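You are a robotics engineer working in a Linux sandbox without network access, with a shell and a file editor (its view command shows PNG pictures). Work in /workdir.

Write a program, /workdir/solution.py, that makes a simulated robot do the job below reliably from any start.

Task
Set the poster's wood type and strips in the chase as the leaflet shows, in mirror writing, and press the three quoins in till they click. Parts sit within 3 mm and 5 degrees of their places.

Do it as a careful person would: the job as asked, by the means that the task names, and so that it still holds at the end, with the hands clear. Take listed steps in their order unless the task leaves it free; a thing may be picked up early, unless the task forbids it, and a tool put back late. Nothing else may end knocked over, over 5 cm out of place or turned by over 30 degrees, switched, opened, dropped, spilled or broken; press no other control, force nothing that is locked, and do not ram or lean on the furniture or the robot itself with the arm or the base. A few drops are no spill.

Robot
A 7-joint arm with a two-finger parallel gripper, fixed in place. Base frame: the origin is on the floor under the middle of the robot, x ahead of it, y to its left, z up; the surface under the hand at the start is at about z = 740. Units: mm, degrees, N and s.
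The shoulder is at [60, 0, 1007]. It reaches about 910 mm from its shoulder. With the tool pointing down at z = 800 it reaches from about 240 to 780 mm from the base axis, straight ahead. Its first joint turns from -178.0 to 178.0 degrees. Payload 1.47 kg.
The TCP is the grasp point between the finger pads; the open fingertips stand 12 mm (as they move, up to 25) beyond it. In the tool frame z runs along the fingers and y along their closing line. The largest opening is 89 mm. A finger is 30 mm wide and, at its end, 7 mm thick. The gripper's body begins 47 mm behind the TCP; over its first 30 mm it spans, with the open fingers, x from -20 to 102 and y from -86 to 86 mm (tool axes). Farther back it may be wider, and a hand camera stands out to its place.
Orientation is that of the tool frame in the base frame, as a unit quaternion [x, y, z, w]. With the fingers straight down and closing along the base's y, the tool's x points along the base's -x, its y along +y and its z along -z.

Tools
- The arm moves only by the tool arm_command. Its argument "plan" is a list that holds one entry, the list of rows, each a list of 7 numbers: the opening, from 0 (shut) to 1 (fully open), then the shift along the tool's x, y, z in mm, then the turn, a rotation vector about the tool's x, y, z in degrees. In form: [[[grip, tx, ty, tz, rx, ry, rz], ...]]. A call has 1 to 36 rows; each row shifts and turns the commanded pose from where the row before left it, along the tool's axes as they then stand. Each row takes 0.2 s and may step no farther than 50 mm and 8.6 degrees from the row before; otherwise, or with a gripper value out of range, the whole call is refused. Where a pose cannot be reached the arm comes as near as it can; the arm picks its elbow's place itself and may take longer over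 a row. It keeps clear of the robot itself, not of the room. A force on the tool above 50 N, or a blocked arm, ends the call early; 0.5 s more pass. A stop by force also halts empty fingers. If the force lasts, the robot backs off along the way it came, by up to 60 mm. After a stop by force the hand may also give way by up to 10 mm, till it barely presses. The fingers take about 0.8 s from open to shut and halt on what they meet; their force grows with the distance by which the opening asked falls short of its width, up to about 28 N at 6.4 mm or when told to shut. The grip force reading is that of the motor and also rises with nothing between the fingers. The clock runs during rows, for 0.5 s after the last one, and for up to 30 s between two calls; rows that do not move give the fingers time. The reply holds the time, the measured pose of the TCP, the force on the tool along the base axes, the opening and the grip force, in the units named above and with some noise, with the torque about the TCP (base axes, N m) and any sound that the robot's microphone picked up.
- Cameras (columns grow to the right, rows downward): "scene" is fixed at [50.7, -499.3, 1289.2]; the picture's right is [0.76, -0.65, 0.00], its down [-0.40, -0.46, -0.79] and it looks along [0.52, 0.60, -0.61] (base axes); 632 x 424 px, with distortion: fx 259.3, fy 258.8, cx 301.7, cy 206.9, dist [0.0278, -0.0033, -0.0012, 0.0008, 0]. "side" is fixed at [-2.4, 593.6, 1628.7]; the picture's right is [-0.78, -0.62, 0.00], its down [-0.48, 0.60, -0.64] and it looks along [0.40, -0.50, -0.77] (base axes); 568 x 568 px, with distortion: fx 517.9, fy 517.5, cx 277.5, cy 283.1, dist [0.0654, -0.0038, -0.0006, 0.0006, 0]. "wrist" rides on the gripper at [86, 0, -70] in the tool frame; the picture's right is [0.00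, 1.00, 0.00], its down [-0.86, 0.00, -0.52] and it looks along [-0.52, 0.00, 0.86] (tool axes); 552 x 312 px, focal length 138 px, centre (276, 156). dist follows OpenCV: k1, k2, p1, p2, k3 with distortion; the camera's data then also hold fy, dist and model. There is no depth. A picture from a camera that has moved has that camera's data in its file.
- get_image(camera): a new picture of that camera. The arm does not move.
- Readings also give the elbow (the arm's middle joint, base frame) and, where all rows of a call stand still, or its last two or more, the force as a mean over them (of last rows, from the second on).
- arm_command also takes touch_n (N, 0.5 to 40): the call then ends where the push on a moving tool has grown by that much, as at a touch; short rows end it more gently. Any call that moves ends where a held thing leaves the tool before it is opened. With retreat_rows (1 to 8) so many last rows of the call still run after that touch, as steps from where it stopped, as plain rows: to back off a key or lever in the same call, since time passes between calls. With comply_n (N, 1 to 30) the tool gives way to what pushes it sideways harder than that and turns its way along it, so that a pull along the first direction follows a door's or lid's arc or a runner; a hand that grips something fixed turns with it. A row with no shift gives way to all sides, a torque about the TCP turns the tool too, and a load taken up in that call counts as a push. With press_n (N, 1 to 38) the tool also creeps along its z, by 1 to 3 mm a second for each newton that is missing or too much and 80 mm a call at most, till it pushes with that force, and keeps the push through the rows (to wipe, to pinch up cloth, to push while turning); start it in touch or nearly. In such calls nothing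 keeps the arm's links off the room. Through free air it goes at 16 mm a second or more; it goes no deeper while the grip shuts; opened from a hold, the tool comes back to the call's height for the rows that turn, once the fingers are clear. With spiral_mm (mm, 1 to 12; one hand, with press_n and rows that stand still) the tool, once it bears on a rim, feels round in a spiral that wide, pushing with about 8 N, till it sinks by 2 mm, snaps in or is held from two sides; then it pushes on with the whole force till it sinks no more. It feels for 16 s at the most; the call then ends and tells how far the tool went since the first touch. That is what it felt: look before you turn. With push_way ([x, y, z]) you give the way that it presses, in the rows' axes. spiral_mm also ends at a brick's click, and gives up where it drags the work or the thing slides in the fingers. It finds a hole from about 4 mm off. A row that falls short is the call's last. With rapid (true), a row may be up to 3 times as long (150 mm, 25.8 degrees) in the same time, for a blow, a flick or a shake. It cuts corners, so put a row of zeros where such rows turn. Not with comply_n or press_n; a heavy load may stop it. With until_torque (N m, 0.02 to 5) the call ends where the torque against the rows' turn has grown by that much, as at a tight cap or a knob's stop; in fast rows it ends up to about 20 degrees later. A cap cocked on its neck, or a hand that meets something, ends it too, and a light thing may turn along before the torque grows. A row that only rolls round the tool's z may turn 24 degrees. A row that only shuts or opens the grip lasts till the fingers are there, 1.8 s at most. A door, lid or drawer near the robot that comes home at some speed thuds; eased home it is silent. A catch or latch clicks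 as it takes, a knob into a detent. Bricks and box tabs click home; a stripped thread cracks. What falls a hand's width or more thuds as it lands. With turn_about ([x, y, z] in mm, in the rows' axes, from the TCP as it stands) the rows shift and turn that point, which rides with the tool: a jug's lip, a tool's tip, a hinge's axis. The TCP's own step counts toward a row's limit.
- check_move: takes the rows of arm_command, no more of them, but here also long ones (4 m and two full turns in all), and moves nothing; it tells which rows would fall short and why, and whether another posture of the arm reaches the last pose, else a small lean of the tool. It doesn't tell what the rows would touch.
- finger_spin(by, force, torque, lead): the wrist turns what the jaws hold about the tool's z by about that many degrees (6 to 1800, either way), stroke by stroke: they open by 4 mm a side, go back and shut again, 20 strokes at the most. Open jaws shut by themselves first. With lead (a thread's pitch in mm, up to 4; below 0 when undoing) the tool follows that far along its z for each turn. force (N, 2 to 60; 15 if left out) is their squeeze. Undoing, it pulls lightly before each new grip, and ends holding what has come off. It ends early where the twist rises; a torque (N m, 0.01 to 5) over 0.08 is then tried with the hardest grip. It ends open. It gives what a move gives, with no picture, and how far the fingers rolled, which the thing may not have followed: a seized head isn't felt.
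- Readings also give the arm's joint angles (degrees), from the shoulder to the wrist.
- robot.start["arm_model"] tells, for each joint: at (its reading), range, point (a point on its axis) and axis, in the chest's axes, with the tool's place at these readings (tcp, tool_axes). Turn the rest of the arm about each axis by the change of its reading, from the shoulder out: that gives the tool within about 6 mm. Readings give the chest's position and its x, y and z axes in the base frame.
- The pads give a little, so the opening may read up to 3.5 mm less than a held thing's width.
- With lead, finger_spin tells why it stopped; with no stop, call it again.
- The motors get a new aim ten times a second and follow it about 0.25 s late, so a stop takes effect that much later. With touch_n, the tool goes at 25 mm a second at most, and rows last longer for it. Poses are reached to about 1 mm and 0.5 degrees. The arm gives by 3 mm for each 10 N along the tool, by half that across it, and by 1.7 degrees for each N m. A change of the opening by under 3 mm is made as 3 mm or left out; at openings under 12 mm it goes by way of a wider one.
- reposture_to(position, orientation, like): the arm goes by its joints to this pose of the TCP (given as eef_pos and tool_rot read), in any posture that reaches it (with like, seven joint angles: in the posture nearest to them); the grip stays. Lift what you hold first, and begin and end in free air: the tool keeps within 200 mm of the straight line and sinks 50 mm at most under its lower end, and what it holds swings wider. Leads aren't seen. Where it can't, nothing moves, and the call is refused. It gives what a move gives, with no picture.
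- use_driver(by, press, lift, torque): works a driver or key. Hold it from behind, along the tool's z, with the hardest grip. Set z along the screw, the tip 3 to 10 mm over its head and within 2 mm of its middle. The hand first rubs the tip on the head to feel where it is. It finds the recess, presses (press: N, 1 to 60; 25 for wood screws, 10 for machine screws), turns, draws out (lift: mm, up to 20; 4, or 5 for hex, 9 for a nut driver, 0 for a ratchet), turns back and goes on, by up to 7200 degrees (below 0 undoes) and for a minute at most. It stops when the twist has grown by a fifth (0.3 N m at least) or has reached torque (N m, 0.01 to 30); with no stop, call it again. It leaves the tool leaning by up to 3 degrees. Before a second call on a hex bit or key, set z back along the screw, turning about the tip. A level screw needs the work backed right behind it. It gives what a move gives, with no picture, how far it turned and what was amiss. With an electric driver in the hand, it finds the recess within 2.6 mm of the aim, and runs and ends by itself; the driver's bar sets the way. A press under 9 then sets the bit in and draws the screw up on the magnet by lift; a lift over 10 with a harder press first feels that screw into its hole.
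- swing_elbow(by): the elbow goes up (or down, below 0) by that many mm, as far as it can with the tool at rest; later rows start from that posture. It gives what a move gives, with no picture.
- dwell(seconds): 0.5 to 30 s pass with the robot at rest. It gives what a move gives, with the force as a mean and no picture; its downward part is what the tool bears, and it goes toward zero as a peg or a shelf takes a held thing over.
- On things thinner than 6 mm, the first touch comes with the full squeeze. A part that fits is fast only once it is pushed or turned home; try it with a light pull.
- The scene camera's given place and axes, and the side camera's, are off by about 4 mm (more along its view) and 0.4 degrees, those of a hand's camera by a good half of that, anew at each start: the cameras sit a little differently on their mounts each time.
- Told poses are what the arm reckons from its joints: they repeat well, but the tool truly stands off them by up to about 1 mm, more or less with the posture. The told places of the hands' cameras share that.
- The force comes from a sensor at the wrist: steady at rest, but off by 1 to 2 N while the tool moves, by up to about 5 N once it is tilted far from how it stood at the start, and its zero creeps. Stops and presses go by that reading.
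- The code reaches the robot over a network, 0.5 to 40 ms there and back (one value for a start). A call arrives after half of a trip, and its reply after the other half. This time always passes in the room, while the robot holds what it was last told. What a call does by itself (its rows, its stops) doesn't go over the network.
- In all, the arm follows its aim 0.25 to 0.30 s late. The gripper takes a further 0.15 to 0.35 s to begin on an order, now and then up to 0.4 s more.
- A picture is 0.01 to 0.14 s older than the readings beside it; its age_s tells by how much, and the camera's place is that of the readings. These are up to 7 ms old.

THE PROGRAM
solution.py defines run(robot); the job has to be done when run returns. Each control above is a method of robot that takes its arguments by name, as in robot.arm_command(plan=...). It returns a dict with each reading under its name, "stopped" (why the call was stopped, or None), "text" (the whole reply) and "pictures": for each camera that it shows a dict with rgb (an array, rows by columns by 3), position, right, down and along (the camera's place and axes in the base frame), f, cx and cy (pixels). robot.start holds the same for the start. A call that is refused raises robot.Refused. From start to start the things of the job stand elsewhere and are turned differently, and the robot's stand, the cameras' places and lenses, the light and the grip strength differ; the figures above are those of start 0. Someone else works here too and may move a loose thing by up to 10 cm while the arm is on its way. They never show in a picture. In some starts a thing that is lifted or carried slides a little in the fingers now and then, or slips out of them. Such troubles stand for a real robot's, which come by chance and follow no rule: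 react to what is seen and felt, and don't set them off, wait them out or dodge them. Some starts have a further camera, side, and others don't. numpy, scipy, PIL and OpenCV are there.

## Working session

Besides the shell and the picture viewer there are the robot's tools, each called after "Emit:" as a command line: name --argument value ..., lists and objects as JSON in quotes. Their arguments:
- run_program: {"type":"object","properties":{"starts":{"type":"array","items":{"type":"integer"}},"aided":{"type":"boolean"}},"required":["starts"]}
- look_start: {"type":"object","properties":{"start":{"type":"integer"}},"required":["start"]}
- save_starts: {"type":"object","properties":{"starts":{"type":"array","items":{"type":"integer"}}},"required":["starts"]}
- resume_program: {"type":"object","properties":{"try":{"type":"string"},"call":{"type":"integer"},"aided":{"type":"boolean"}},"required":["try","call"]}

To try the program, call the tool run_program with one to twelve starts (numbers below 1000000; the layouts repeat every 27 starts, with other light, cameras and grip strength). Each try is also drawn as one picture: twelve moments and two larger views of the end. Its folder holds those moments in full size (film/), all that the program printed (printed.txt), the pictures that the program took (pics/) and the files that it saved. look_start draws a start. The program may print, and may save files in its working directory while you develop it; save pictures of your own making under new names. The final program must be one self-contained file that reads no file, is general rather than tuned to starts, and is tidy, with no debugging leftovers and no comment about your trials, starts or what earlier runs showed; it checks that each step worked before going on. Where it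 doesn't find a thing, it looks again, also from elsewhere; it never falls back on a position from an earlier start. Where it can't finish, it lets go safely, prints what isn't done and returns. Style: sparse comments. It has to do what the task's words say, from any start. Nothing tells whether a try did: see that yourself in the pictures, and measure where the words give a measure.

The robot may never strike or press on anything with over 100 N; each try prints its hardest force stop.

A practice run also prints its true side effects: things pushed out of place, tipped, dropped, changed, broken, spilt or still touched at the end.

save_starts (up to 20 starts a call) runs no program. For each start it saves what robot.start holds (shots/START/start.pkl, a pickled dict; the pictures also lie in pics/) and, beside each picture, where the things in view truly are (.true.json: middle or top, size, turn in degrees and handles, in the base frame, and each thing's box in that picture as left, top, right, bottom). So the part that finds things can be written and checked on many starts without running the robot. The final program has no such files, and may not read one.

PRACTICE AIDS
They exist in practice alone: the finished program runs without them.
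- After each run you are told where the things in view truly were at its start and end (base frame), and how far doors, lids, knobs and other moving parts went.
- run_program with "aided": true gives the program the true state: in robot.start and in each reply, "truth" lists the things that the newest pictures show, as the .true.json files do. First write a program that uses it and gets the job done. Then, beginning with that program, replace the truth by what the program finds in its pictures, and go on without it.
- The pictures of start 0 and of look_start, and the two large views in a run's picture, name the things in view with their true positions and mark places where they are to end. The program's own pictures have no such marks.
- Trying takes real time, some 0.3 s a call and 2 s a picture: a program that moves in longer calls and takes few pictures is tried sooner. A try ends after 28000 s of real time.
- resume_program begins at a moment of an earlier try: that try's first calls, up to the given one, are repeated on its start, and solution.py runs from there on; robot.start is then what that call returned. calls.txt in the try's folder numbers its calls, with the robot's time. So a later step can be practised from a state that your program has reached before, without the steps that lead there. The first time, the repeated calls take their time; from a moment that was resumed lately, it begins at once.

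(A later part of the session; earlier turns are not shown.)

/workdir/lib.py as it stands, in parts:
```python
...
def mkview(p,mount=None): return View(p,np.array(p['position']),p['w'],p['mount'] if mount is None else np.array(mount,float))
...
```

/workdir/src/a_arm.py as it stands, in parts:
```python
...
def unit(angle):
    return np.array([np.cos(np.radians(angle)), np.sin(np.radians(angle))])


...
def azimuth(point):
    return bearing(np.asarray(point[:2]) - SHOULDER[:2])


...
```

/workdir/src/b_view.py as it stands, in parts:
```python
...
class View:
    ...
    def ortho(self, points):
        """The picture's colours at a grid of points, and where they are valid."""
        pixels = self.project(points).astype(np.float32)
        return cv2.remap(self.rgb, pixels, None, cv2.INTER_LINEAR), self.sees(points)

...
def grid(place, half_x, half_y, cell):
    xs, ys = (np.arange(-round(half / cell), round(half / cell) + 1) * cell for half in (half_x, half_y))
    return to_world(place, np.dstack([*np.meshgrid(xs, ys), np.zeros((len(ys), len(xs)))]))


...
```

Emit:
run_program --starts '[81,82,84,85,86,88,89,90,91,53]' --aided true

```text
start 81: the program ran to its end; ended at 867 s after 590 calls; force stops 1, the hardest at 50 N; side effects: none; picture: runs/024_start81/film.png
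truly, at the start (base frame, mm): poster chase middle [433.0, 14.0, 750.0], turned 161.0 degrees; poster letter o block middle [569.0, 279.0, 756.0], turned 48.0 degrees; poster letter p block middle [408.0, 326.0, 756.0], turned -90.0 degrees; poster letter e block middle [403.0, 252.0, 756.0], turned 85.0 degrees; poster letter n block middle [346.0, 429.0, 756.0], turned -35.0 degrees; hare cut block middle [487.0, 396.0, 756.0], turned -96.0 degrees; poster letter s block middle [414.0, 417.0, 756.0], turned 158.0 degrees; poster letter t block middle [338.0, 347.0, 756.0], turned 96.0 degrees; poster letter u block middle [482.0, 321.0, 756.0], turned -97.0 degrees; poster letter d block middle [477.0, 247.0, 756.0], turned -90.0 degrees; poster letter i block middle [329.0, 231.0, 756.0], turned 178.0 degrees; poster letter o block middle [668.0, 294.0, 752.0], turned -7.0 degrees; long furniture strip middle [686.0, -318.0, 748.0], turned 90.0 degrees; long furniture strip middle [419.0, -299.0, 752.0], turned -96.0 degrees; dark furniture strip middle [544.0, -315.0, 752.0], turned -98.0 degrees; dark furniture strip middle [371.0, -293.0, 752.0], turned -98.0 degrees
truly, at the end (base frame, mm): poster chase middle [434.0, 14.0, 750.0], turned 161.0 degrees; poster letter o block middle [369.0, -7.0, 757.0], turned -19.0 degrees; poster letter p block middle [398.0, -16.0, 757.0], turned 161.0 degrees; poster letter e block middle [423.0, -25.0, 757.0], turned 161.0 degrees; poster letter n block middle [449.0, -34.0, 757.0], turned 161.0 degrees; hare cut block middle [485.0, -47.0, 757.0], turned 161.0 degrees; poster letter s block middle [383.0, 41.0, 757.0], turned 161.0 degrees; poster letter t block middle [410.0, 32.0, 757.0], turned 161.0 degrees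; poster letter u block middle [437.0, 23.0, 757.0], turned 161.0 degrees; poster letter d block middle [465.0, 13.0, 757.0], turned 161.0 degrees; poster letter i block middle [486.0, 6.0, 757.0], turned 161.0 degrees; poster letter o block middle [508.0, -2.0, 757.0], turned -19.0 degrees; long furniture strip middle [421.0, -56.0, 753.0], turned 161.0 degrees; long furniture strip middle [460.0, 58.0, 753.0], turned -19.0 degrees; dark furniture strip middle [525.0, -27.0, 753.0], turned 71.0 degrees; dark furniture strip middle [356.0, 32.0, 753.0], turned 71.0 degrees
The forme is set and the three quoins have clicked.
15 u v yaw tilt z min [ 0.  -2.1 -0.   0.   0. ] max [ 1.8  0.2 -0.   0.   0. ]
done 20 clicks 3 cpu 41 {'STOP': 1, 'NUDGE': 2}

start 82: the program ran to its end; ended at 945 s after 633 calls; force stops 0; side effects: none; picture: runs/024_start82/film.png
truly, at the start (base frame, mm): poster chase middle [573.0, 116.0, 750.0], turned 73.0 degrees; poster letter o block middle [786.0, 414.0, 752.0], turned -103.0 degrees; poster letter p block middle [468.0, 405.0, 756.0], turned 104.0 degrees; poster letter e block middle [414.0, 366.0, 756.0], turned 2.0 degrees; poster letter n block middle [398.0, 508.0, 756.0], turned -97.0 degrees; hare cut block middle [545.0, 500.0, 756.0], turned -95.0 degrees; poster letter s block middle [470.0, 528.0, 756.0], turned -165.0 degrees; poster letter t block middle [383.0, 451.0, 756.0], turned -74.0 degrees; poster letter u block middle [562.0, 408.0, 756.0], turned 86.0 degrees; poster letter d block middle [559.0, 353.0, 756.0], turned 22.0 degrees; poster letter i block middle [371.0, 368.0, 756.0], turned 170.0 degrees; poster letter o block middle [645.0, 502.0, 756.0], turned 155.0 degrees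; long furniture strip middle [646.0, -202.0, 752.0], turned -81.0 degrees; long furniture strip middle [477.0, -175.0, 752.0], turned -89.0 degrees; dark furniture strip middle [603.0, -175.0, 752.0], turned -91.0 degrees; dark furniture strip middle [429.0, -175.0, 752.0], turned -91.0 degrees
truly, at the end (base frame, mm): poster chase middle [573.0, 116.0, 750.0], turned 73.0 degrees; poster letter o block middle [560.0, 41.0, 757.0], turned -107.0 degrees; poster letter p block middle [541.0, 151.0, 757.0], turned 73.0 degrees; poster letter e block middle [533.0, 126.0, 757.0], turned 73.0 degrees; poster letter n block middle [525.0, 99.0, 757.0], turned -107.0 degrees; hare cut block middle [514.0, 62.0, 757.0], turned 73.0 degrees; poster letter s block middle [598.0, 167.0, 757.0], turned -107.0 degrees; poster letter t block middle [590.0, 140.0, 757.0], turned 73.0 degrees; poster letter u block middle [582.0, 113.0, 757.0], turned 73.0 degrees; poster letter d block middle [573.0, 84.0, 757.0], turned 73.0 degrees; poster letter i block middle [567.0, 63.0, 757.0], turned -107.0 degrees; poster letter o block middle [550.0, 180.0, 757.0], turned 73.0 degrees; long furniture strip middle [617.0, 92.0, 753.0], turned 73.0 degrees; long furniture strip middle [503.0, 127.0, 753.0], turned 73.0 degrees; dark furniture strip middle [588.0, 195.0, 753.0], turned -17.0 degrees; dark furniture strip middle [535.0, 23.0, 753.0], turned -17.0 degrees
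The forme is set and the three quoins have clicked.
15 u v yaw tilt z min [-0.1 -1.7 -0.1  0.   0. ] max [ 1.2  0.3 -0.1  0.   0. ]
done 20 clicks 3 cpu 47 {'POSTURE': 1, 'LOST': 1, 'SEARCH': 1, 'BUMP': 1, 'NUDGE': 1}

start 84: the program ran to its end; ended at 938 s after 621 calls; force stops 0; side effects: none; picture: runs/024_start84/film.png
truly, at the start (base frame, mm): poster chase middle [512.0, 69.0, 750.0], turned 101.0 degrees; poster letter o block middle [673.0, 341.0, 752.0], turned 32.0 degrees; poster letter p block middle [402.0, 371.0, 756.0], turned -87.0 degrees; poster letter e block middle [400.0, 296.0, 756.0], turned 88.0 degrees; poster letter n block middle [312.0, 421.0, 756.0], turned -177.0 degrees; hare cut block middle [428.0, 444.0, 756.0], turned 169.0 degrees; poster letter s block middle [366.0, 434.0, 756.0], turned 158.0 degrees; poster letter t block middle [328.0, 372.0, 756.0], turned 88.0 degrees; poster letter u block middle [476.0, 369.0, 756.0], turned -94.0 degrees; poster letter d block middle [499.0, 291.0, 756.0], turned 50.0 degrees; poster letter i block middle [306.0, 305.0, 756.0], turned 136.0 degrees; poster letter o block middle [752.0, 325.0, 752.0], turned 134.0 degrees; long furniture strip middle [601.0, -225.0, 752.0], turned -89.0 degrees; long furniture strip middle [427.0, -225.0, 752.0], turned -89.0 degrees; dark furniture strip middle [553.0, -225.0, 752.0], turned -91.0 degrees; dark furniture strip middle [379.0, -225.0, 752.0], turned -91.0 degrees
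truly, at the end (base frame, mm): poster chase middle [512.0, 69.0, 750.0], turned 101.0 degrees; poster letter o block middle [535.0, -4.0, 757.0], turned -79.0 degrees; poster letter p block middle [468.0, 85.0, 757.0], turned 101.0 degrees; poster letter e block middle [473.0, 59.0, 757.0], turned 101.0 degrees; poster letter n block middle [478.0, 31.0, 757.0], turned 101.0 degrees; hare cut block middle [485.0, -6.0, 757.0], turned 101.0 degrees; poster letter s block middle [511.0, 126.0, 757.0], turned -79.0 degrees; poster letter t block middle [516.0, 98.0, 757.0], turned 101.0 degrees; poster letter u block middle [521.0, 70.0, 757.0], turned 101.0 degrees; poster letter d block middle [527.0, 41.0, 757.0], turned 101.0 degrees; poster letter i block middle [531.0, 19.0, 757.0], turned -79.0 degrees; poster letter o block middle [462.0, 115.0, 757.0], turned -79.0 degrees; long furniture strip middle [563.0, 68.0, 753.0], turned -79.0 degrees; long furniture strip middle [445.0, 46.0, 753.0], turned -79.0 degrees; dark furniture strip middle [522.0, -31.0, 753.0], turned 11.0 degrees; dark furniture strip middle [488.0, 145.0, 753.0], turned 11.0 degrees
The forme is set and the three quoins have clicked.
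15 u v yaw tilt z min [-0.7 -1.5  0.2  0.   0. ] max [ 1.   0.2  0.2  0.   0. ]
done 20 clicks 3 cpu 49 {'POSTURE': 1, 'SHIFTED': 1}

start 85: the program ran to its end; ended at 942 s after 646 calls; force stops 0; side effects: none; picture: runs/024_start85/film.png
truly, at the start (base frame, mm): poster chase middle [370.0, 408.0, 750.0], turned -35.0 degrees; poster letter o block middle [217.0, 738.0, 756.0], turned -18.0 degrees; poster letter p block middle [144.0, 594.0, 756.0], turned -40.0 degrees; poster letter e block middle [203.0, 528.0, 756.0], turned 1.0 degrees; poster letter n block middle [58.0, 577.0, 756.0], turned -142.0 degrees; hare cut block middle [115.0, 704.0, 756.0], turned 26.0 degrees; poster letter s block middle [64.0, 639.0, 756.0], turned 57.0 degrees; poster letter t block middle [4.0, 601.0, 756.0], turned -57.0 degrees; poster letter u block middle [194.0, 648.0, 756.0], turned -46.0 degrees; poster letter d block middle [235.0, 624.0, 756.0], turned 131.0 degrees; poster letter i block middle [121.0, 464.0, 756.0], turned 51.0 degrees; poster letter o block middle [311.0, 640.0, 756.0], turned -176.0 degrees; long furniture strip middle [802.0, 367.0, 748.0], turned 115.0 degrees; long furniture strip middle [566.0, 159.0, 752.0], turned -48.0 degrees; dark furniture strip middle [661.0, 241.0, 752.0], turned -50.0 degrees; dark furniture strip middle [530.0, 127.0, 752.0], turned -50.0 degrees
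truly, at the end (base frame, mm): poster chase middle [370.0, 408.0, 750.0], turned -35.0 degrees; poster letter o block middle [303.0, 444.0, 757.0], turned -35.0 degrees; poster letter p block middle [413.0, 428.0, 757.0], turned -35.0 degrees; poster letter e block middle [392.0, 443.0, 757.0], turned -35.0 degrees; poster letter n block middle [369.0, 459.0, 757.0], turned -35.0 degrees; hare cut block middle [337.0, 481.0, 757.0], turned -35.0 degrees; poster letter s block middle [411.0, 369.0, 757.0], turned -35.0 degrees; poster letter t block middle [388.0, 385.0, 757.0], turned -35.0 degrees; poster letter u block middle [365.0, 401.0, 757.0], turned -35.0 degrees; poster letter d block middle [340.0, 418.0, 757.0], turned -35.0 degrees; poster letter i block middle [322.0, 430.0, 757.0], turned 145.0 degrees; poster letter o block middle [438.0, 410.0, 757.0], turned 145.0 degrees; long furniture strip middle [334.0, 373.0, 753.0], turned -35.0 degrees; long furniture strip middle [402.0, 472.0, 753.0], turned -35.0 degrees; dark furniture strip middle [293.0, 473.0, 753.0], turned 55.0 degrees; dark furniture strip middle [442.0, 371.0, 753.0], turned 55.0 degrees
The forme is set and the three quoins have clicked.
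15 u v yaw tilt z min [-0.5 -1.4  0.   0.   0. ] max [ 1.5  0.7  0.   0.   0. ]
done 20 clicks 3 cpu 46 {'NUDGE': 2, 'SHORT': 3, 'DRAWN': 2, 'HALTED': 1, 'POSTURE': 1}

start 86: the program ran to its end; ended at 990 s after 653 calls; force stops 0; side effects: none; picture: runs/024_start86/film.png
truly, at the start (base frame, mm): poster chase middle [542.0, 70.0, 750.0], turned -168.0 degrees; poster letter o block middle [627.0, 302.0, 756.0], turned -15.0 degrees; poster letter p block middle [516.0, 421.0, 756.0], turned -69.0 degrees; poster letter e block middle [489.0, 272.0, 756.0], turned 84.0 degrees; poster letter n block middle [382.0, 418.0, 756.0], turned 167.0 degrees; hare cut block middle [621.0, 455.0, 756.0], turned 122.0 degrees; poster letter s block middle [481.0, 476.0, 756.0], turned 97.0 degrees; poster letter t block middle [387.0, 356.0, 756.0], turned 28.0 degrees; poster letter u block middle [446.0, 425.0, 756.0], turned -118.0 degrees; poster letter d block middle [546.0, 292.0, 756.0], turned -90.0 degrees; poster letter i block middle [389.0, 296.0, 756.0], turned -132.0 degrees; poster letter o block middle [801.0, 298.0, 752.0], turned 37.0 degrees; long furniture strip middle [651.0, -225.0, 752.0], turned -89.0 degrees; long furniture strip middle [476.0, -244.0, 752.0], turned -89.0 degrees; dark furniture strip middle [603.0, -225.0, 752.0], turned -91.0 degrees; dark furniture strip middle [429.0, -225.0, 752.0], turned -91.0 degrees
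truly, at the end (base frame, mm): poster chase middle [542.0, 70.0, 750.0], turned -168.0 degrees; poster letter o block middle [496.0, 19.0, 757.0], turned 12.0 degrees; poster letter p block middle [526.0, 26.0, 757.0], turned -168.0 degrees; poster letter e block middle [552.0, 31.0, 757.0], turned -168.0 degrees; poster letter n block middle [580.0, 37.0, 757.0], turned 12.0 degrees; hare cut block middle [617.0, 44.0, 757.0], turned -168.0 degrees; poster letter s block middle [485.0, 68.0, 757.0], turned 12.0 degrees; poster letter t block middle [513.0, 74.0, 757.0], turned -168.0 degrees; poster letter u block middle [540.0, 80.0, 757.0], turned -168.0 degrees; poster letter d block middle [570.0, 86.0, 757.0], turned -168.0 degrees; poster letter i block middle [591.0, 90.0, 757.0], turned -168.0 degrees; poster letter o block middle [614.0, 95.0, 757.0], turned 12.0 degrees; long furniture strip middle [542.0, 121.0, 753.0], turned 12.0 degrees; long furniture strip middle [566.0, 4.0, 753.0], turned 12.0 degrees; dark furniture strip middle [466.0, 44.0, 753.0], turned -78.0 degrees; dark furniture strip middle [642.0, 81.0, 753.0], turned -78.0 degrees
The forme is set and the three quoins have clicked.
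15 u v yaw tilt z min [-0.3 -1.4  0.5  0.   0. ] max [ 1.1 -0.1  0.5  0.   0. ]
done 20 clicks 3 cpu 46 {'POSTURE': 2, 'NUDGE': 5}

start 88: the program ran to its end; ended at 596 s after 324 calls; force stops 0; side effects: none; picture: runs/024_start88/film.png
truly, at the start (base frame, mm): poster chase middle [544.0, 15.0, 750.0], turned -167.0 degrees; poster letter o block middle [636.0, 362.0, 756.0], turned 121.0 degrees; poster letter p block middle [478.0, 326.0, 756.0], turned -87.0 degrees; poster letter e block middle [488.0, 255.0, 756.0], turned 12.0 degrees; poster letter n block middle [387.0, 410.0, 756.0], turned 42.0 degrees; hare cut block middle [553.0, 400.0, 756.0], turned -93.0 degrees; poster letter s block middle [452.0, 414.0, 756.0], turned -106.0 degrees; poster letter t block middle [384.0, 337.0, 756.0], turned -9.0 degrees; poster letter u block middle [552.0, 325.0, 756.0], turned -93.0 degrees; poster letter d block middle [556.0, 271.0, 756.0], turned -85.0 degrees; poster letter i block middle [384.0, 256.0, 756.0], turned -77.0 degrees; poster letter o block middle [644.0, 253.0, 756.0], turned -167.0 degrees; long furniture strip middle [651.0, -275.0, 752.0], turned -89.0 degrees; long furniture strip middle [477.0, -275.0, 752.0], turned -89.0 degrees; dark furniture strip middle [603.0, -275.0, 752.0], turned -91.0 degrees; dark furniture strip middle [429.0, -275.0, 752.0], turned -91.0 degrees
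truly, at the end (base frame, mm): poster chase middle [544.0, 15.0, 750.0], turned -167.0 degrees; poster letter o block middle [636.0, 362.0, 756.0], turned 121.0 degrees; poster letter p block middle [478.0, 326.0, 756.0], turned -87.0 degrees; poster letter e block middle [554.0, -23.0, 757.0], turned -167.0 degrees; poster letter n block middle [582.0, -16.0, 757.0], turned 13.0 degrees; hare cut block middle [620.0, -7.0, 757.0], turned -167.0 degrees; poster letter s block middle [452.0, 414.0, 756.0], turned -106.0 degrees; poster letter t block middle [384.0, 337.0, 756.0], turned -9.0 degrees; poster letter u block middle [552.0, 325.0, 756.0], turned -93.0 degrees; poster letter d block middle [556.0, 271.0, 756.0], turned -85.0 degrees; poster letter i block middle [384.0, 256.0, 756.0], turned -77.0 degrees; poster letter o block middle [644.0, 253.0, 756.0], turned -167.0 degrees; long furniture strip middle [651.0, -275.0, 752.0], turned -89.0 degrees; long furniture strip middle [569.0, -51.0, 753.0], turned 13.0 degrees; dark furniture strip middle [603.0, -275.0, 752.0], turned -91.0 degrees; dark furniture strip middle [643.0, 29.0, 753.0], turned -77.0 degrees
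stopped: the P was not found; not set: P; not set: O; not set: reglet; not set: O; not set: I; not set: D; not set: U; not set: T; not set: S; not set: rule; not set: long strip; not set: dark strip; not set: short quoin; not set: short quoin; not set: long quoin; not clicked in: short quoin; not clicked in: short quoin; not clicked in: long quoin
5 u v yaw tilt z min [-0.3 -2.3 -0.1  0.   0. ] max [ 1.4 -0.5 -0.1  0.   0. ]
done 5 clicks 0 cpu 216 {'POSTURE': 3, 'SURVEY': 7, 'LOST': 2, 'SEARCH': 2, 'STOP': 1, 'SLIP': 1, 'FAIL': 1}

start 89: the program ran to its end; ended at 1014 s after 687 calls; force stops 0; side effects: none; picture: runs/024_start89/film.png
truly, at the start (base frame, mm): poster chase middle [479.0, 89.0, 750.0], turned -92.0 degrees; poster letter o block middle [582.0, 264.0, 756.0], turned 176.0 degrees; poster letter p block middle [582.0, 463.0, 756.0], turned -137.0 degrees; poster letter e block middle [390.0, 321.0, 756.0], turned -87.0 degrees; poster letter n block middle [320.0, 438.0, 756.0], turned -166.0 degrees; hare cut block middle [492.0, 440.0, 756.0], turned -93.0 degrees; poster letter s block middle [418.0, 440.0, 756.0], turned -88.0 degrees; poster letter t block middle [388.0, 373.0, 756.0], turned 44.0 degrees; poster letter u block middle [492.0, 365.0, 756.0], turned -93.0 degrees; poster letter d block middle [513.0, 305.0, 756.0], turned 145.0 degrees; poster letter i block middle [317.0, 277.0, 756.0], turned -96.0 degrees; poster letter o block middle [719.0, 367.0, 752.0], turned 86.0 degrees; long furniture strip middle [602.0, -242.0, 752.0], turned -89.0 degrees; long furniture strip middle [428.0, -242.0, 752.0], turned -89.0 degrees; dark furniture strip middle [554.0, -242.0, 752.0], turned -91.0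 degrees; dark furniture strip middle [380.0, -242.0, 752.0], turned -91.0 degrees
truly, at the end (base frame, mm): poster chase middle [479.0, 89.0, 750.0], turned -92.0 degrees; poster letter o block middle [517.0, 34.0, 757.0], turned -92.0 degrees; poster letter p block middle [519.0, 64.0, 757.0], turned -92.0 degrees; poster letter e block middle [520.0, 90.0, 757.0], turned -92.0 degrees; poster letter n block middle [521.0, 118.0, 757.0], turned -92.0 degrees; hare cut block middle [523.0, 156.0, 757.0], turned -92.0 degrees; poster letter s block middle [467.0, 34.0, 757.0], turned -92.0 degrees; poster letter t block middle [468.0, 62.0, 757.0], turned -92.0 degrees; poster letter u block middle [470.0, 90.0, 757.0], turned -92.0 degrees; poster letter d block middle [471.0, 120.0, 757.0], turned -92.0 degrees; poster letter i block middle [472.0, 142.0, 757.0], turned -92.0 degrees; poster letter o block middle [473.0, 165.0, 757.0], turned 88.0 degrees; long furniture strip middle [430.0, 102.0, 753.0], turned 88.0 degrees; long furniture strip middle [550.0, 97.0, 753.0], turned 88.0 degrees; dark furniture strip middle [493.0, 189.0, 753.0], turned -2.0 degrees; dark furniture strip middle [486.0, 9.0, 753.0], turned -3.0 degrees
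The forme is set and the three quoins have clicked.
15 u v yaw tilt z min [-0.9 -0.9 -0.6  0.   0. ] max [ 0.9  0.2  0.4  0.   0. ]
done 20 clicks 3 cpu 53 {'NUDGE': 3, 'MISSED': 1, 'LOST': 5, 'SEARCH': 5, 'SURVEY': 2, 'POSTURE': 1}

start 90: the program ran to its end; ended at 870 s after 591 calls; force stops 0; side effects: none; picture: runs/024_start90/film.png
truly, at the start (base frame, mm): poster chase middle [491.0, 20.0, 750.0], turned -27.0 degrees; poster letter o block middle [598.0, 391.0, 756.0], turned 169.0 degrees; poster letter p block middle [423.0, 325.0, 756.0], turned -92.0 degrees; poster letter e block middle [373.0, 227.0, 756.0], turned 173.0 degrees; poster letter n block middle [357.0, 407.0, 756.0], turned -100.0 degrees; hare cut block middle [505.0, 391.0, 756.0], turned -99.0 degrees; poster letter s block middle [431.0, 399.0, 756.0], turned -94.0 degrees; poster letter t block middle [321.0, 302.0, 756.0], turned 97.0 degrees; poster letter u block middle [492.0, 292.0, 756.0], turned -15.0 degrees; poster letter d block middle [511.0, 217.0, 756.0], turned -38.0 degrees; poster letter i block middle [299.0, 250.0, 756.0], turned -3.0 degrees; poster letter o block middle [590.0, 282.0, 756.0], turned 137.0 degrees; long furniture strip middle [602.0, -276.0, 752.0], turned -84.0 degrees; long furniture strip middle [429.0, -292.0, 752.0], turned -84.0 degrees; dark furniture strip middle [554.0, -280.0, 752.0], turned -86.0 degrees; dark furniture strip middle [381.0, -297.0, 752.0], turned -86.0 degrees
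truly, at the end (base frame, mm): poster chase middle [491.0, 21.0, 750.0], turned -27.0 degrees; poster letter o block middle [419.0, 46.0, 757.0], turned 153.0 degrees; poster letter p block middle [530.0, 46.0, 757.0], turned -27.0 degrees; poster letter e block middle [507.0, 58.0, 757.0], turned -27.0 degrees; poster letter n block middle [482.0, 71.0, 757.0], turned 153.0 degrees; hare cut block middle [447.0, 88.0, 757.0], turned -27.0 degrees; poster letter s block middle [536.0, -13.0, 757.0], turned 153.0 degrees; poster letter t block middle [511.0, 0.0, 757.0], turned -27.0 degrees; poster letter u block middle [486.0, 12.0, 757.0], turned -27.0 degrees; poster letter d block middle [459.0, 26.0, 757.0], turned -27.0 degrees; poster letter i block middle [439.0, 36.0, 757.0], turned -27.0 degrees; poster letter o block middle [557.0, 33.0, 757.0], turned 153.0 degrees; long furniture strip middle [513.0, 88.0, 753.0], turned -27.0 degrees; long furniture strip middle [459.0, -19.0, 753.0], turned -27.0 degrees; dark furniture strip middle [406.0, 74.0, 753.0], turned 63.0 degrees; dark furniture strip middle [566.0, -7.0, 753.0], turned 64.0 degrees
The forme is set and the three quoins have clicked.
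15 u v yaw tilt z min [-0.6 -1.8 -0.4  0.   0. ] max [ 0.9 -0.2  0.6  0.   0. ]
done 20 clicks 3 cpu 42 {'POSTURE': 1, 'NUDGE': 1}

start 91: the program ran to its end; ended at 859 s after 599 calls; force stops 0; side effects: none; picture: runs/024_start91/film.png
truly, at the start (base frame, mm): poster chase middle [488.0, 39.0, 750.0], turned -176.0 degrees; poster letter o block middle [604.0, 259.0, 756.0], turned -180.0 degrees; poster letter p block middle [463.0, 342.0, 756.0], turned -80.0 degrees; poster letter e block middle [471.0, 268.0, 756.0], turned 95.0 degrees; poster letter n block middle [395.0, 421.0, 756.0], turned 22.0 degrees; hare cut block middle [542.0, 448.0, 756.0], turned -153.0 degrees; poster letter s block middle [455.0, 417.0, 756.0], turned -82.0 degrees; poster letter t block middle [362.0, 352.0, 756.0], turned -27.0 degrees; poster letter u block middle [545.0, 334.0, 756.0], turned 155.0 degrees; poster letter d block middle [545.0, 276.0, 756.0], turned -80.0 degrees; poster letter i block middle [398.0, 260.0, 756.0], turned -85.0 degrees; poster letter o block middle [632.0, 387.0, 756.0], turned -25.0 degrees; long furniture strip middle [762.0, -276.0, 748.0], turned -101.0 degrees; long furniture strip middle [455.0, -226.0, 752.0], turned -91.0 degrees; dark furniture strip middle [581.0, -230.0, 752.0], turned -93.0 degrees; dark furniture strip middle [410.0, -268.0, 752.0], turned 89.0 degrees
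truly, at the end (base frame, mm): poster chase middle [489.0, 39.0, 750.0], turned -176.0 degrees; poster letter o block middle [563.0, 54.0, 757.0], turned -176.0 degrees; poster letter p block middle [467.0, -4.0, 757.0], turned -176.0 degrees; poster letter e block middle [494.0, -2.0, 757.0], turned -176.0 degrees; poster letter n block middle [522.0, 0.0, 757.0], turned 4.0 degrees; hare cut block middle [560.0, 3.0, 757.0], turned -176.0 degrees; poster letter s block middle [432.0, 44.0, 757.0], turned -176.0 degrees; poster letter t block middle [460.0, 46.0, 757.0], turned -176.0 degrees; poster letter u block middle [488.0, 48.0, 757.0], turned -176.0 degrees; poster letter d block middle [518.0, 50.0, 757.0], turned -176.0 degrees; poster letter i block middle [540.0, 52.0, 757.0], turned -176.0 degrees; poster letter o block middle [437.0, -6.0, 757.0], turned 4.0 degrees; long furniture strip middle [495.0, 89.0, 753.0], turned -176.0 degrees; long furniture strip middle [504.0, -31.0, 753.0], turned 4.0 degrees; dark furniture strip middle [410.0, 23.0, 753.0], turned -86.0 degrees; dark furniture strip middle [589.0, 37.0, 753.0], turned 94.0 degrees
The forme is set and the three quoins have clicked.
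15 u v yaw tilt z min [ 0.2 -1.2 -0.2  0.   0. ] max [ 1.3  0.5 -0.2  0.   0. ]
done 20 clicks 3 cpu 44 {'POSTURE': 1}

start 53: the program ran to its end; ended at 352 s after 172 calls; force stops 0; side effects: none; picture: runs/024_start53/film.png
truly, at the start (base frame, mm): poster chase middle [384.0, 448.0, 750.0], turned 45.0 degrees; poster letter o block middle [206.0, 788.0, 756.0], turned 47.0 degrees; poster letter p block middle [164.0, 649.0, 756.0], turned -39.0 degrees; poster letter e block middle [213.0, 621.0, 756.0], turned -98.0 degrees; poster letter n block middle [59.0, 647.0, 756.0], turned -47.0 degrees; hare cut block middle [160.0, 755.0, 756.0], turned -46.0 degrees; poster letter s block middle [109.0, 701.0, 756.0], turned -41.0 degrees; poster letter t block middle [153.0, 575.0, 756.0], turned -157.0 degrees; poster letter u block middle [215.0, 703.0, 756.0], turned -46.0 degrees; poster letter d block middle [269.0, 652.0, 756.0], turned -39.0 degrees; poster letter i block middle [133.0, 529.0, 756.0], turned -148.0 degrees; poster letter o block middle [327.0, 716.0, 756.0], turned 43.0 degrees; long furniture strip middle [680.0, 378.0, 752.0], turned -44.0 degrees; long furniture strip middle [557.0, 255.0, 752.0], turned -44.0 degrees; dark furniture strip middle [646.0, 344.0, 752.0], turned -46.0 degrees; dark furniture strip middle [523.0, 221.0, 752.0], turned -46.0 degrees
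truly, at the end (base frame, mm): poster chase middle [384.0, 448.0, 750.0], turned 45.0 degrees; poster letter o block middle [206.0, 788.0, 756.0], turned 47.0 degrees; poster letter p block middle [164.0, 649.0, 756.0], turned -39.0 degrees; poster letter e block middle [213.0, 621.0, 756.0], turned -98.0 degrees; poster letter n block middle [59.0, 647.0, 756.0], turned -47.0 degrees; hare cut block middle [524.0, 190.0, 766.0], turned 44.0 degrees; poster letter s block middle [109.0, 701.0, 756.0], turned -41.0 degrees; poster letter t block middle [153.0, 575.0, 756.0], turned -157.0 degrees; poster letter u block middle [215.0, 703.0, 756.0], turned -46.0 degrees; poster letter d block middle [269.0, 652.0, 756.0], turned -39.0 degrees; poster letter i block middle [133.0, 529.0, 756.0], turned -148.0 degrees; poster letter o block middle [327.0, 716.0, 756.0], turned 43.0 degrees; long furniture strip middle [680.0, 378.0, 752.0], turned -44.0 degrees; long furniture strip middle [329.0, 490.0, 753.0], turned 45.0 degrees; dark furniture strip middle [306.0, 384.0, 753.0], turned 135.0 degrees; dark furniture strip middle [524.0, 221.0, 752.0], turned -46.0 degrees
stopped: the hare was not found; not set: hare; not set: N; not set: E; not set: P; not set: O; not set: reglet; not set: O; not set: I; not set: D; not set: U; not set: T; not set: S; not set: rule; not set: long strip; not set: dark strip; not set: short quoin; not set: short quoin; not set: long quoin; not clicked in: short quoin; not clicked in: short quoin; not clicked in: long quoin
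2 u v yaw tilt z min [-0.2 -1.9  0.3  0.   0. ] max [ 1.3 -1.   0.3  0.   0. ]
done 2 clicks 0 cpu 115 {'NUDGE': 1, 'LOST': 1, 'SEARCH': 1, 'POSTURE': 1, 'SURVEY': 3, 'FAIL': 1}
```

```bash
cd /workdir; cut -c1-220 runs/024_start53/log.txt | head -70; cat sh_.py ev.sh
```

```text
[7|19] chase [ 385.   448.1  760.9   44.8] [-0.  -1.7  0.5  0.  -0.  -0.1] 0.55 offset [-0.2 -1.5 -0.8]
[7|19] leaflet [ 524.3  622.2  739.9   42. ]
[14|33] survey 7 missing [] dark strip:0.73 dark strip:0.64
[14|33] dark strip [ 645.   341.6  743.9  134. ]
[16|37]   seen dark strip [ 646.7  343.9  743.9  133.9] 0.90 0.81 [ 1.8  2.3  0.  -0.1]
[16|40]   grip 180 0.00 (0, 0) 10 13.50 w 16.80 [ 0.8 -0.1 -0.7 -0.1  0.1 -0.2]
[17|43]   hand [-3.5  0.4] -0.20 1.00 16.80
[17|45]   stage 0.00 16.80
[17|52]   feel [ 0.2 -0.8  0.1  0.8] 2
[17|56]   feel [ 0.3 -1.  -0.2  0.6] 2
[18|60]   set dark strip [ 0.2 -3.5  0.1] 1.00
[18|61]   NUDGE 90
[18|65]   feel [-1.6 -0.9  0.4  0.9] 2
[19|68]   set dark strip [ 0.4 -1.7  0.1] 1.00
[19|68] long strip [ 557.   254.9  743.9  135.6]
[21|72]   seen long strip [ 557.7  253.9  743.9  136. ] 0.93 0.95 [ 0.6 -1.   0.   0.4]
[21|75]   grip 180 0.00 (0, 0) 10 13.50 w 16.80 [-0.2  0.1 -0.3  0.1  0.2  0.1]
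[22|78]   hand [ 0.   0.3] -0.10 0.75 16.80
[22|80]   stage 0.00 16.80
[22|87]   feel [-1.2 -1.1  0.   0.6] 2
[22|91]   feel [-0.1 -0.8 -0.1  1.1] 2
[23|95]   set long strip [ 2.1 -1.1  0. ] 1.00
[23|95] hare [ 160.9  754.7  743.9  313. ]
[25|99]   seen hare [ 160.7  755.   743.9  315.4] 0.89 0.83 [-0.2  0.3  0.   2.4]
[25|99]   rest [ 528.9  195.9  743.9   45. ] 0.26
[25|102]   grip 270 9.20 (-10, 0) 10 13.50 w 45.60 [-0.1 -0.2 -0.1 -0.1 -0.1 -0. ]
[25|106]   down [-0. -0. 16.  0.  0.  0.]
[25|108] hare [ 528.9  195.9  743.9   45. ]
[27|112]   LOST hare
[30|119]   SEARCH 3 []
[36|133]   POSTURE [24.0, -2.6, 63.4, 124.7, 3.0, 56.7, -2.3] [57.1, -1.2, 30.7, 124.5, 0.9, 56.8, -0.7] [ 0.2  0.7 -0.1  0.  -0.2  0.2]
[37|135] SURVEY 7 missing ['hare'] dark strip:0.64
[48|157] SURVEY 11 missing ['hare'] dark strip:0.64
[55|171] SURVEY 7 missing ['hare'] dark strip:0.64
[55|171] FAIL Traceback (most recent call last):
  File "solution.py", line 1427, in run
    faults = job.work()
  File "solution.py", line 1414, in work
    self.fill(slot)
    ~~~~~~~~~^^^^^^
  File "solution.py", line 1358, in fill
    part = self.choose(slot)
  File "solution.py", line 1336, in choose
    raise Trouble(f"the {slot.kind.name} was not found")
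<run_path>.Trouble: the hare was not found

[55|172] truth dark strip [-0.2 -1.   0.3  0.   0. ]
[55|172] truth long strip [ 1.3 -1.9  0.3  0.   0. ]
from lib import *
ims=[]; C={}
for a in sys.argv[2:]:
    r,idx=a.split(':'); P=C.setdefault(r,pickle.load(open(f'runs/{r}/p.pkl','rb')))
    ims+=[P[int(i)]['rgb'][:250]*1.15 for i in idx.split(',')]
save(ims,cols=int(sys.argv[1]))
# usage: ev.sh run pattern before after
grep -E -B${3:-0} -A${4:-0} "$2" runs/$1/log.txt | cut -c1-190 | sed 's/  */ /g'
```

```bash
cd /workdir && cut -c1-220 runs/024_start88/log.txt | head -90
```

```text
[0|2]   POSTURE [65.5, -2.4, -50.7, 124.8, -2.4, 56.7, 1.9] [17.1, -1.6, -2.9, 125.0, -0.4, 56.5, 0.2] [-0.5 -0.4  1.   0.   0.1 -0.2]
[8|23] chase [ 543.1   15.8  760.5  193.2] [-2.9  2.2  3.2 -0.   0.   0. ] 0.80 offset [ 1.  -0.1 -0.5]
[8|23] leaflet [711.8   6.5 739.5  -2.1]
[10|29]   POSTURE [27.9, -2.4, -59.3, 124.8, -2.7, 56.6, 2.2] [-9.2, -1.3, -22.6, 124.8, -0.8, 56.6, 0.7] [ 0.7  1.1 -0.6  0.1 -0.1 -0.1]
[15|39] survey 7 missing ['P', 'U', 'T'] long quoin:0.77 N:0.69
[26|61] SURVEY 11 missing ['P', 'U'] N:0.74 T:0.70
[26|61] dark strip [ 429.5 -273.5  743.5   89.3]
[28|65]   seen dark strip [ 429.5 -274.1  743.5   89.2] 0.91 0.86 [ 0.1 -0.6  0.  -0.2]
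[28|68]   grip 180 0.00 (0, 0) 10 13.50 w 16.80 [ 0.1  0.2  0.   0.2  0.2  0. ]
[29|71]   hand [-7.1  0.1] -0.10 1.00 16.80
[29|73]   stage 0.00 16.80
[29|80]   feel [-0.4 -1.2  0.4  1.8] 2
[29|84]   feel [ 0.5 -1.   0.   1.4] 2
[30|88]   set dark strip [ 1.  -2.3 -0.2] 1.00
[30|88] long strip [ 476.1 -273.7  743.5   91.1]
[32|92]   seen long strip [ 476.9 -274.2  743.5   91. ] 0.94 1.00 [ 0.8 -0.6  0.  -0.1]
[32|95]   grip 180 0.00 (0, 0) 10 13.50 w 17.20 [ 0.1 -0.3 -0.2 -0.2 -0.   0. ]
[33|98]   hand [ 0.3  0.3] -0.20 0.94 17.20
[33|100]   stage 0.00 16.80
[33|106]   feel [-0.9 -0.8 -0.1  0.8] 1
[33|110]   feel [-0.2 -1.1 -0.1  1.1] 2
[34|114]   set long strip [ 2.2 -1.   0. ] 1.00
[34|114] hare [ 551.5  402.   743.5  266.1]
[36|118]   seen hare [ 552.1  401.   743.5  267.8] 0.83 0.69 [ 0.7 -0.9  0.   1.7]
[36|121]   grip 180 0.00 (0, 0) 10 13.50 w 42.00 [ 0.3 -0.   0.1  0.1 -0.2  0.1]
[37|124]   hand [-0.3  0.1] 0.70 0.74 42.00
[37|126]   stage 0.00 42.00
[37|133]   feel [ 0.8 -0.7 -0.4  1.3] 2
[37|137]   feel [ 0.  -1.4 -0.6  0.7] 2
[38|141]   set hare [ 1.  -1.3  0.8] 0.90
[38|141] N [ 385.   411.7  743.5   45. ]
[40|145]   LOST N
[43|152]   SEARCH 3 []
[50|166] SURVEY 7 missing ['N', 'P', 'U'] T:0.70
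[61|188] SURVEY 11 missing ['N', 'P', 'U'] T:0.70
[68|202] SURVEY 7 missing ['P', 'U'] T:0.70 N:0.69
[68|202] N [ 385.6  410.9  743.5   45. ]
[70|206]   seen N [ 385.6  410.3  743.5   42.7] 0.71 0.82 [ 0.  -0.6  0.  -2.3]
[70|209]   grip 0 0.00 (0, 0) 10 13.50 w 42.00 [ 0.8 -0.1  0.7  0.   0.   0.1]
[71|212]   hand [ 1.6 -0.2] -2.10 0.44 42.00
[71|214]   stage 0.00 42.00
[71|221]   feel [ 1.  -1.  -0.2  1.5] 2
[71|225]   feel [-0.3 -0.9  0.1  1.6] 2
[72|229]   set N [ 0.6 -1.5 -0. ] 0.92
[72|229] E [ 487.4  255.5  743.5    9. ]
[74|233]   seen E [ 486.8  255.   743.5   12.4] 0.85 0.98 [-0.5 -0.5  0.   3.4]
[74|233]   seen I [ 494.5  256.9  743.5   12.2] 0.73 0.91 [ 7.1  1.3  0.   3.2]
[74|236]   grip 0 0.00 (0, 0) 10 13.50 w 42.00 [ 0.2  0.4  0.3 -0.   0.1  0.2]
[74|238]   STOP stopped in row 22: the held thing left the tool; the commanded pose is now the measured one 30.40
[74|238]   SLIP 30.40 [ 535.3   24.2  819.5 -144.1    0.     0. ]
[74|238]   LOST E
[75|244]   SEARCH 1 [(array([ 530.1,   50.2,  743.5,  234. ]), np.float64(0.89))]
[75|244] E [ 530.1   50.2  743.5  234. ]
[76|248]   POSTURE [101.8, 12.2, -99.0, 124.9, 14.6, 57.5, -11.6] [30.5, -1.8, -24.5, 125.1, -0.5, 56.2, 0.0] [-0.2 -0.5  1.5  0.2  0.3  0.3]
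[77|250]   seen E [ 529.5   50.4  744.5  234.9] 0.92 1.00 [-0.7  0.2  1.   0.9]
[77|253]   grip 180 0.00 (0, 0) 10 13.50 w 42.00 [ 0.1 -0.9 -0.4  0.1 -0.1 -0.1]
[78|256]   hand [-0.6  0.1] -0.90 0.63 42.00
[78|258]   stage 0.00 42.00
[78|265]   feel [ 0.7 -0.5 -0.1  1.4] 2
[78|269]   feel [-0.6 -1.1 -0.1  1.2] 2
[79|273]   set E [ 1.  -1.6 -0.4] 0.99
[86|287] SURVEY 7 missing ['P', 'U'] T:0.70
[97|309] SURVEY 11 missing ['P', 'U'] T:0.71
[104|323] SURVEY 7 missing ['P', 'U'] T:0.71
[104|323] FAIL Traceback (most recent call last):
  File "solution.py", line 1427, in run
    faults = job.work()
  File "solution.py", line 1414, in work
    self.fill(slot)
    ~~~~~~~~~^^^^^^
  File "solution.py", line 1358, in fill
    part = self.choose(slot)
  File "solution.py", line 1336, in choose
    raise Trouble(f"the {slot.kind.name} was not found")
<run_path>.Trouble: the P was not found

[104|324] truth dark strip [ 0.7 -1.7 -0.1  0.   0. ]
[104|324] truth long strip [ 1.4 -0.5 -0.1  0.   0. ]
[104|324] truth hare [-0.3 -2.3 -0.1  0.   0. ]
[104|324] truth N [ 0.3 -2.1 -0.1  0.   0. ]
[104|324] truth E [ 1.1 -1.6 -0.1  0.   0. ]
```

```bash
cd /workdir && cat lib.py && python sh_.py 2 024_start88:9,10,11,12,38,39 && cp v/a.png v/b.png && python sh_.py 2 024_start53:9,10,11,12,25,26
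```

```text
import pickle,glob,sys,time
from PIL import Image
for _f in sorted(glob.glob('/workdir/src/[a-h]_*.py')): exec(compile(open(_f).read(),_f,'exec'))
np.set_printoptions(precision=2,suppress=True,linewidth=200)
def save(ims,name='v/a.png',cols=1):
    ims=[np.clip(i,0,255).astype(np.uint8) for i in ims]; ims=[np.dstack([i]*3) if i.ndim==2 else i for i in ims]
    h=max(i.shape[0] for i in ims); w=max(i.shape[1] for i in ims); W=np.zeros((h*(-(-len(ims)//cols)),w*cols,3),np.uint8)
    for k,i in enumerate(ims): W[h*(k//cols):h*(k//cols)+i.shape[0],w*(k%cols):w*(k%cols)+i.shape[1]]=i
    Image.fromarray(W).save(name)
def tname(t):
    n=t['name']
    if 'hare' in n: return 'hare'
    if 'letter' in n: return n.split()[2].upper()
    if 'furniture' in n: return n.split()[0]+' strip'
    return 'chase' if 'chase' in n else n
def mkview(p,mount=None): return View(p,np.array(p['position']),p['w'],p['mount'] if mount is None else np.array(mount,float))
def draw(v,polys,k=3,col=(0,255,255),im=None):
    im=cv2.resize(v.rgb,None,fx=k,fy=k,interpolation=cv2.INTER_CUBIC) if im is None else im
    for p in polys: cv2.polylines(im,[np.int32(((v.project(p)+.5)*k-.5)*16)],True,col,1,cv2.LINE_AA,4)
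    return im
def box3(place,l,w,z,x=0,y=0): return to_world(place,np.c_[rectangle(l,w,x,y),np.full(4,z)])
def log(*a): pass
```

View /workdir/v/b.png

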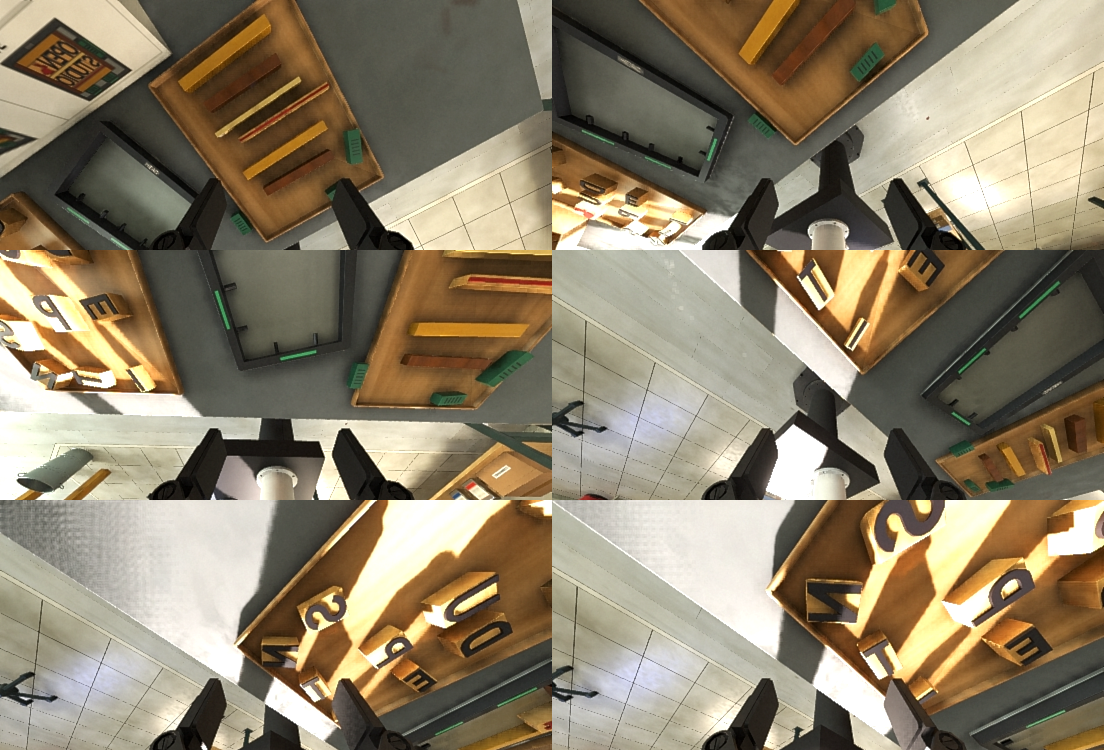

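View /workdir/v/a.png

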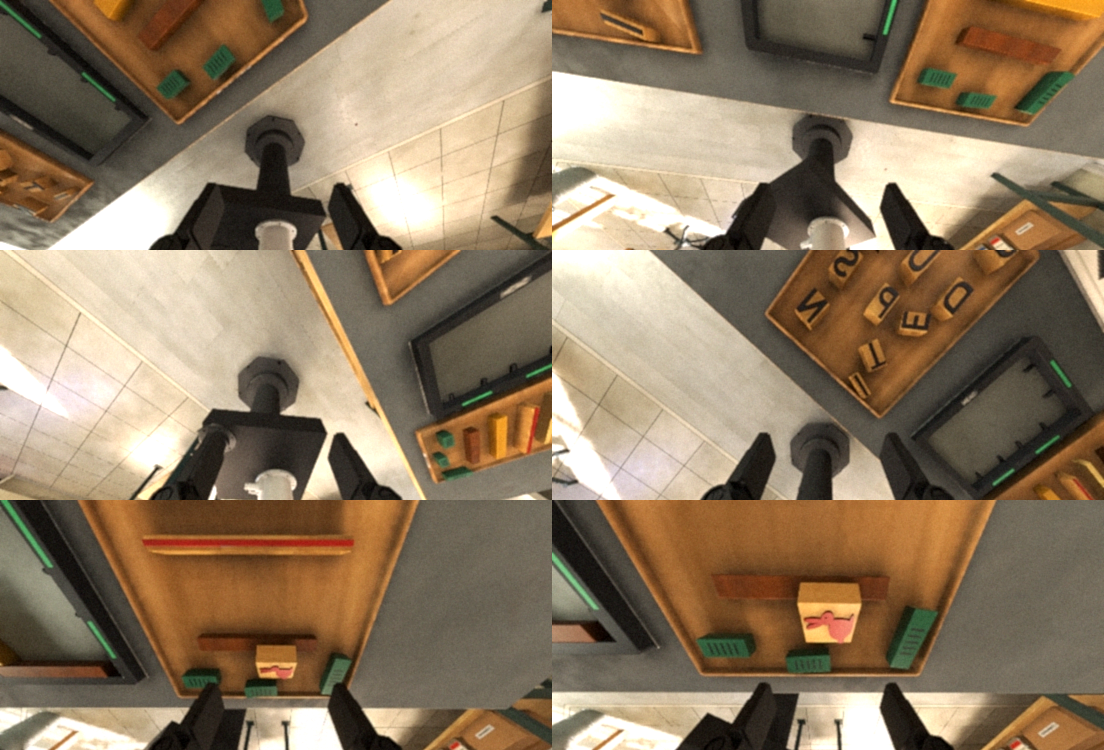

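```bash
cd /workdir; ls shots | tr '\n' ' '; ls shots/$(ls shots | head -1) shots/$(ls shots | head -1)/pics; ls runs/024_start88 runs/024_start88/pics | head -20; cat > t46.py <<'E'
from lib import *
import os
for f in sorted(glob.glob('runs/0[12]*/p.pkl')):
    try: P=pickle.load(open(f,'rb'))
    except: continue
    if not P or 'chase' not in P[-1] or P[-1]['chase'] is None: continue
    ch=P[-1]['chase']; sat=[]
    for p in P[:15]:
        v=mkview(p); a=azimuth(ch)
        pts=grid([*(ch[:2]+30*unit(a)),744,a],130,420,6); c,ok=v.ortho(pts)
        if ok.sum()>500: sat.append(((c[...,1]>245)&ok).sum()/ok.sum())
    print(f.split('/')[1],round(max(sat),2),end='; ') if max(sat)>0.02 else None
E
python t46.py
```

```text
0 1 10 11 12 13 14 15 16 17 18 19 2 20 21 22 23 24 25 26 27 28 3 4 5 54 6 7 8 9 shots/0:
pics
start.pkl

shots/0/pics:
000_scene.json
000_scene.png
000_scene.true.json
000_side.json
000_side.png
000_side.true.json
000_wrist.json
000_wrist.png
000_wrist.true.json
runs/024_start88:
calls.txt
film
film.png
log.txt
p.pkl
pics
printed.txt
solution.py

runs/024_start88/pics:
000_scene.json
000_scene.png
000_side.json
000_side.png
000_wrist.json
000_wrist.png
005_wrist.json
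005_wrist.png
008_wrist.json
014_start5 0.03; 024_start84 0.03; 
```

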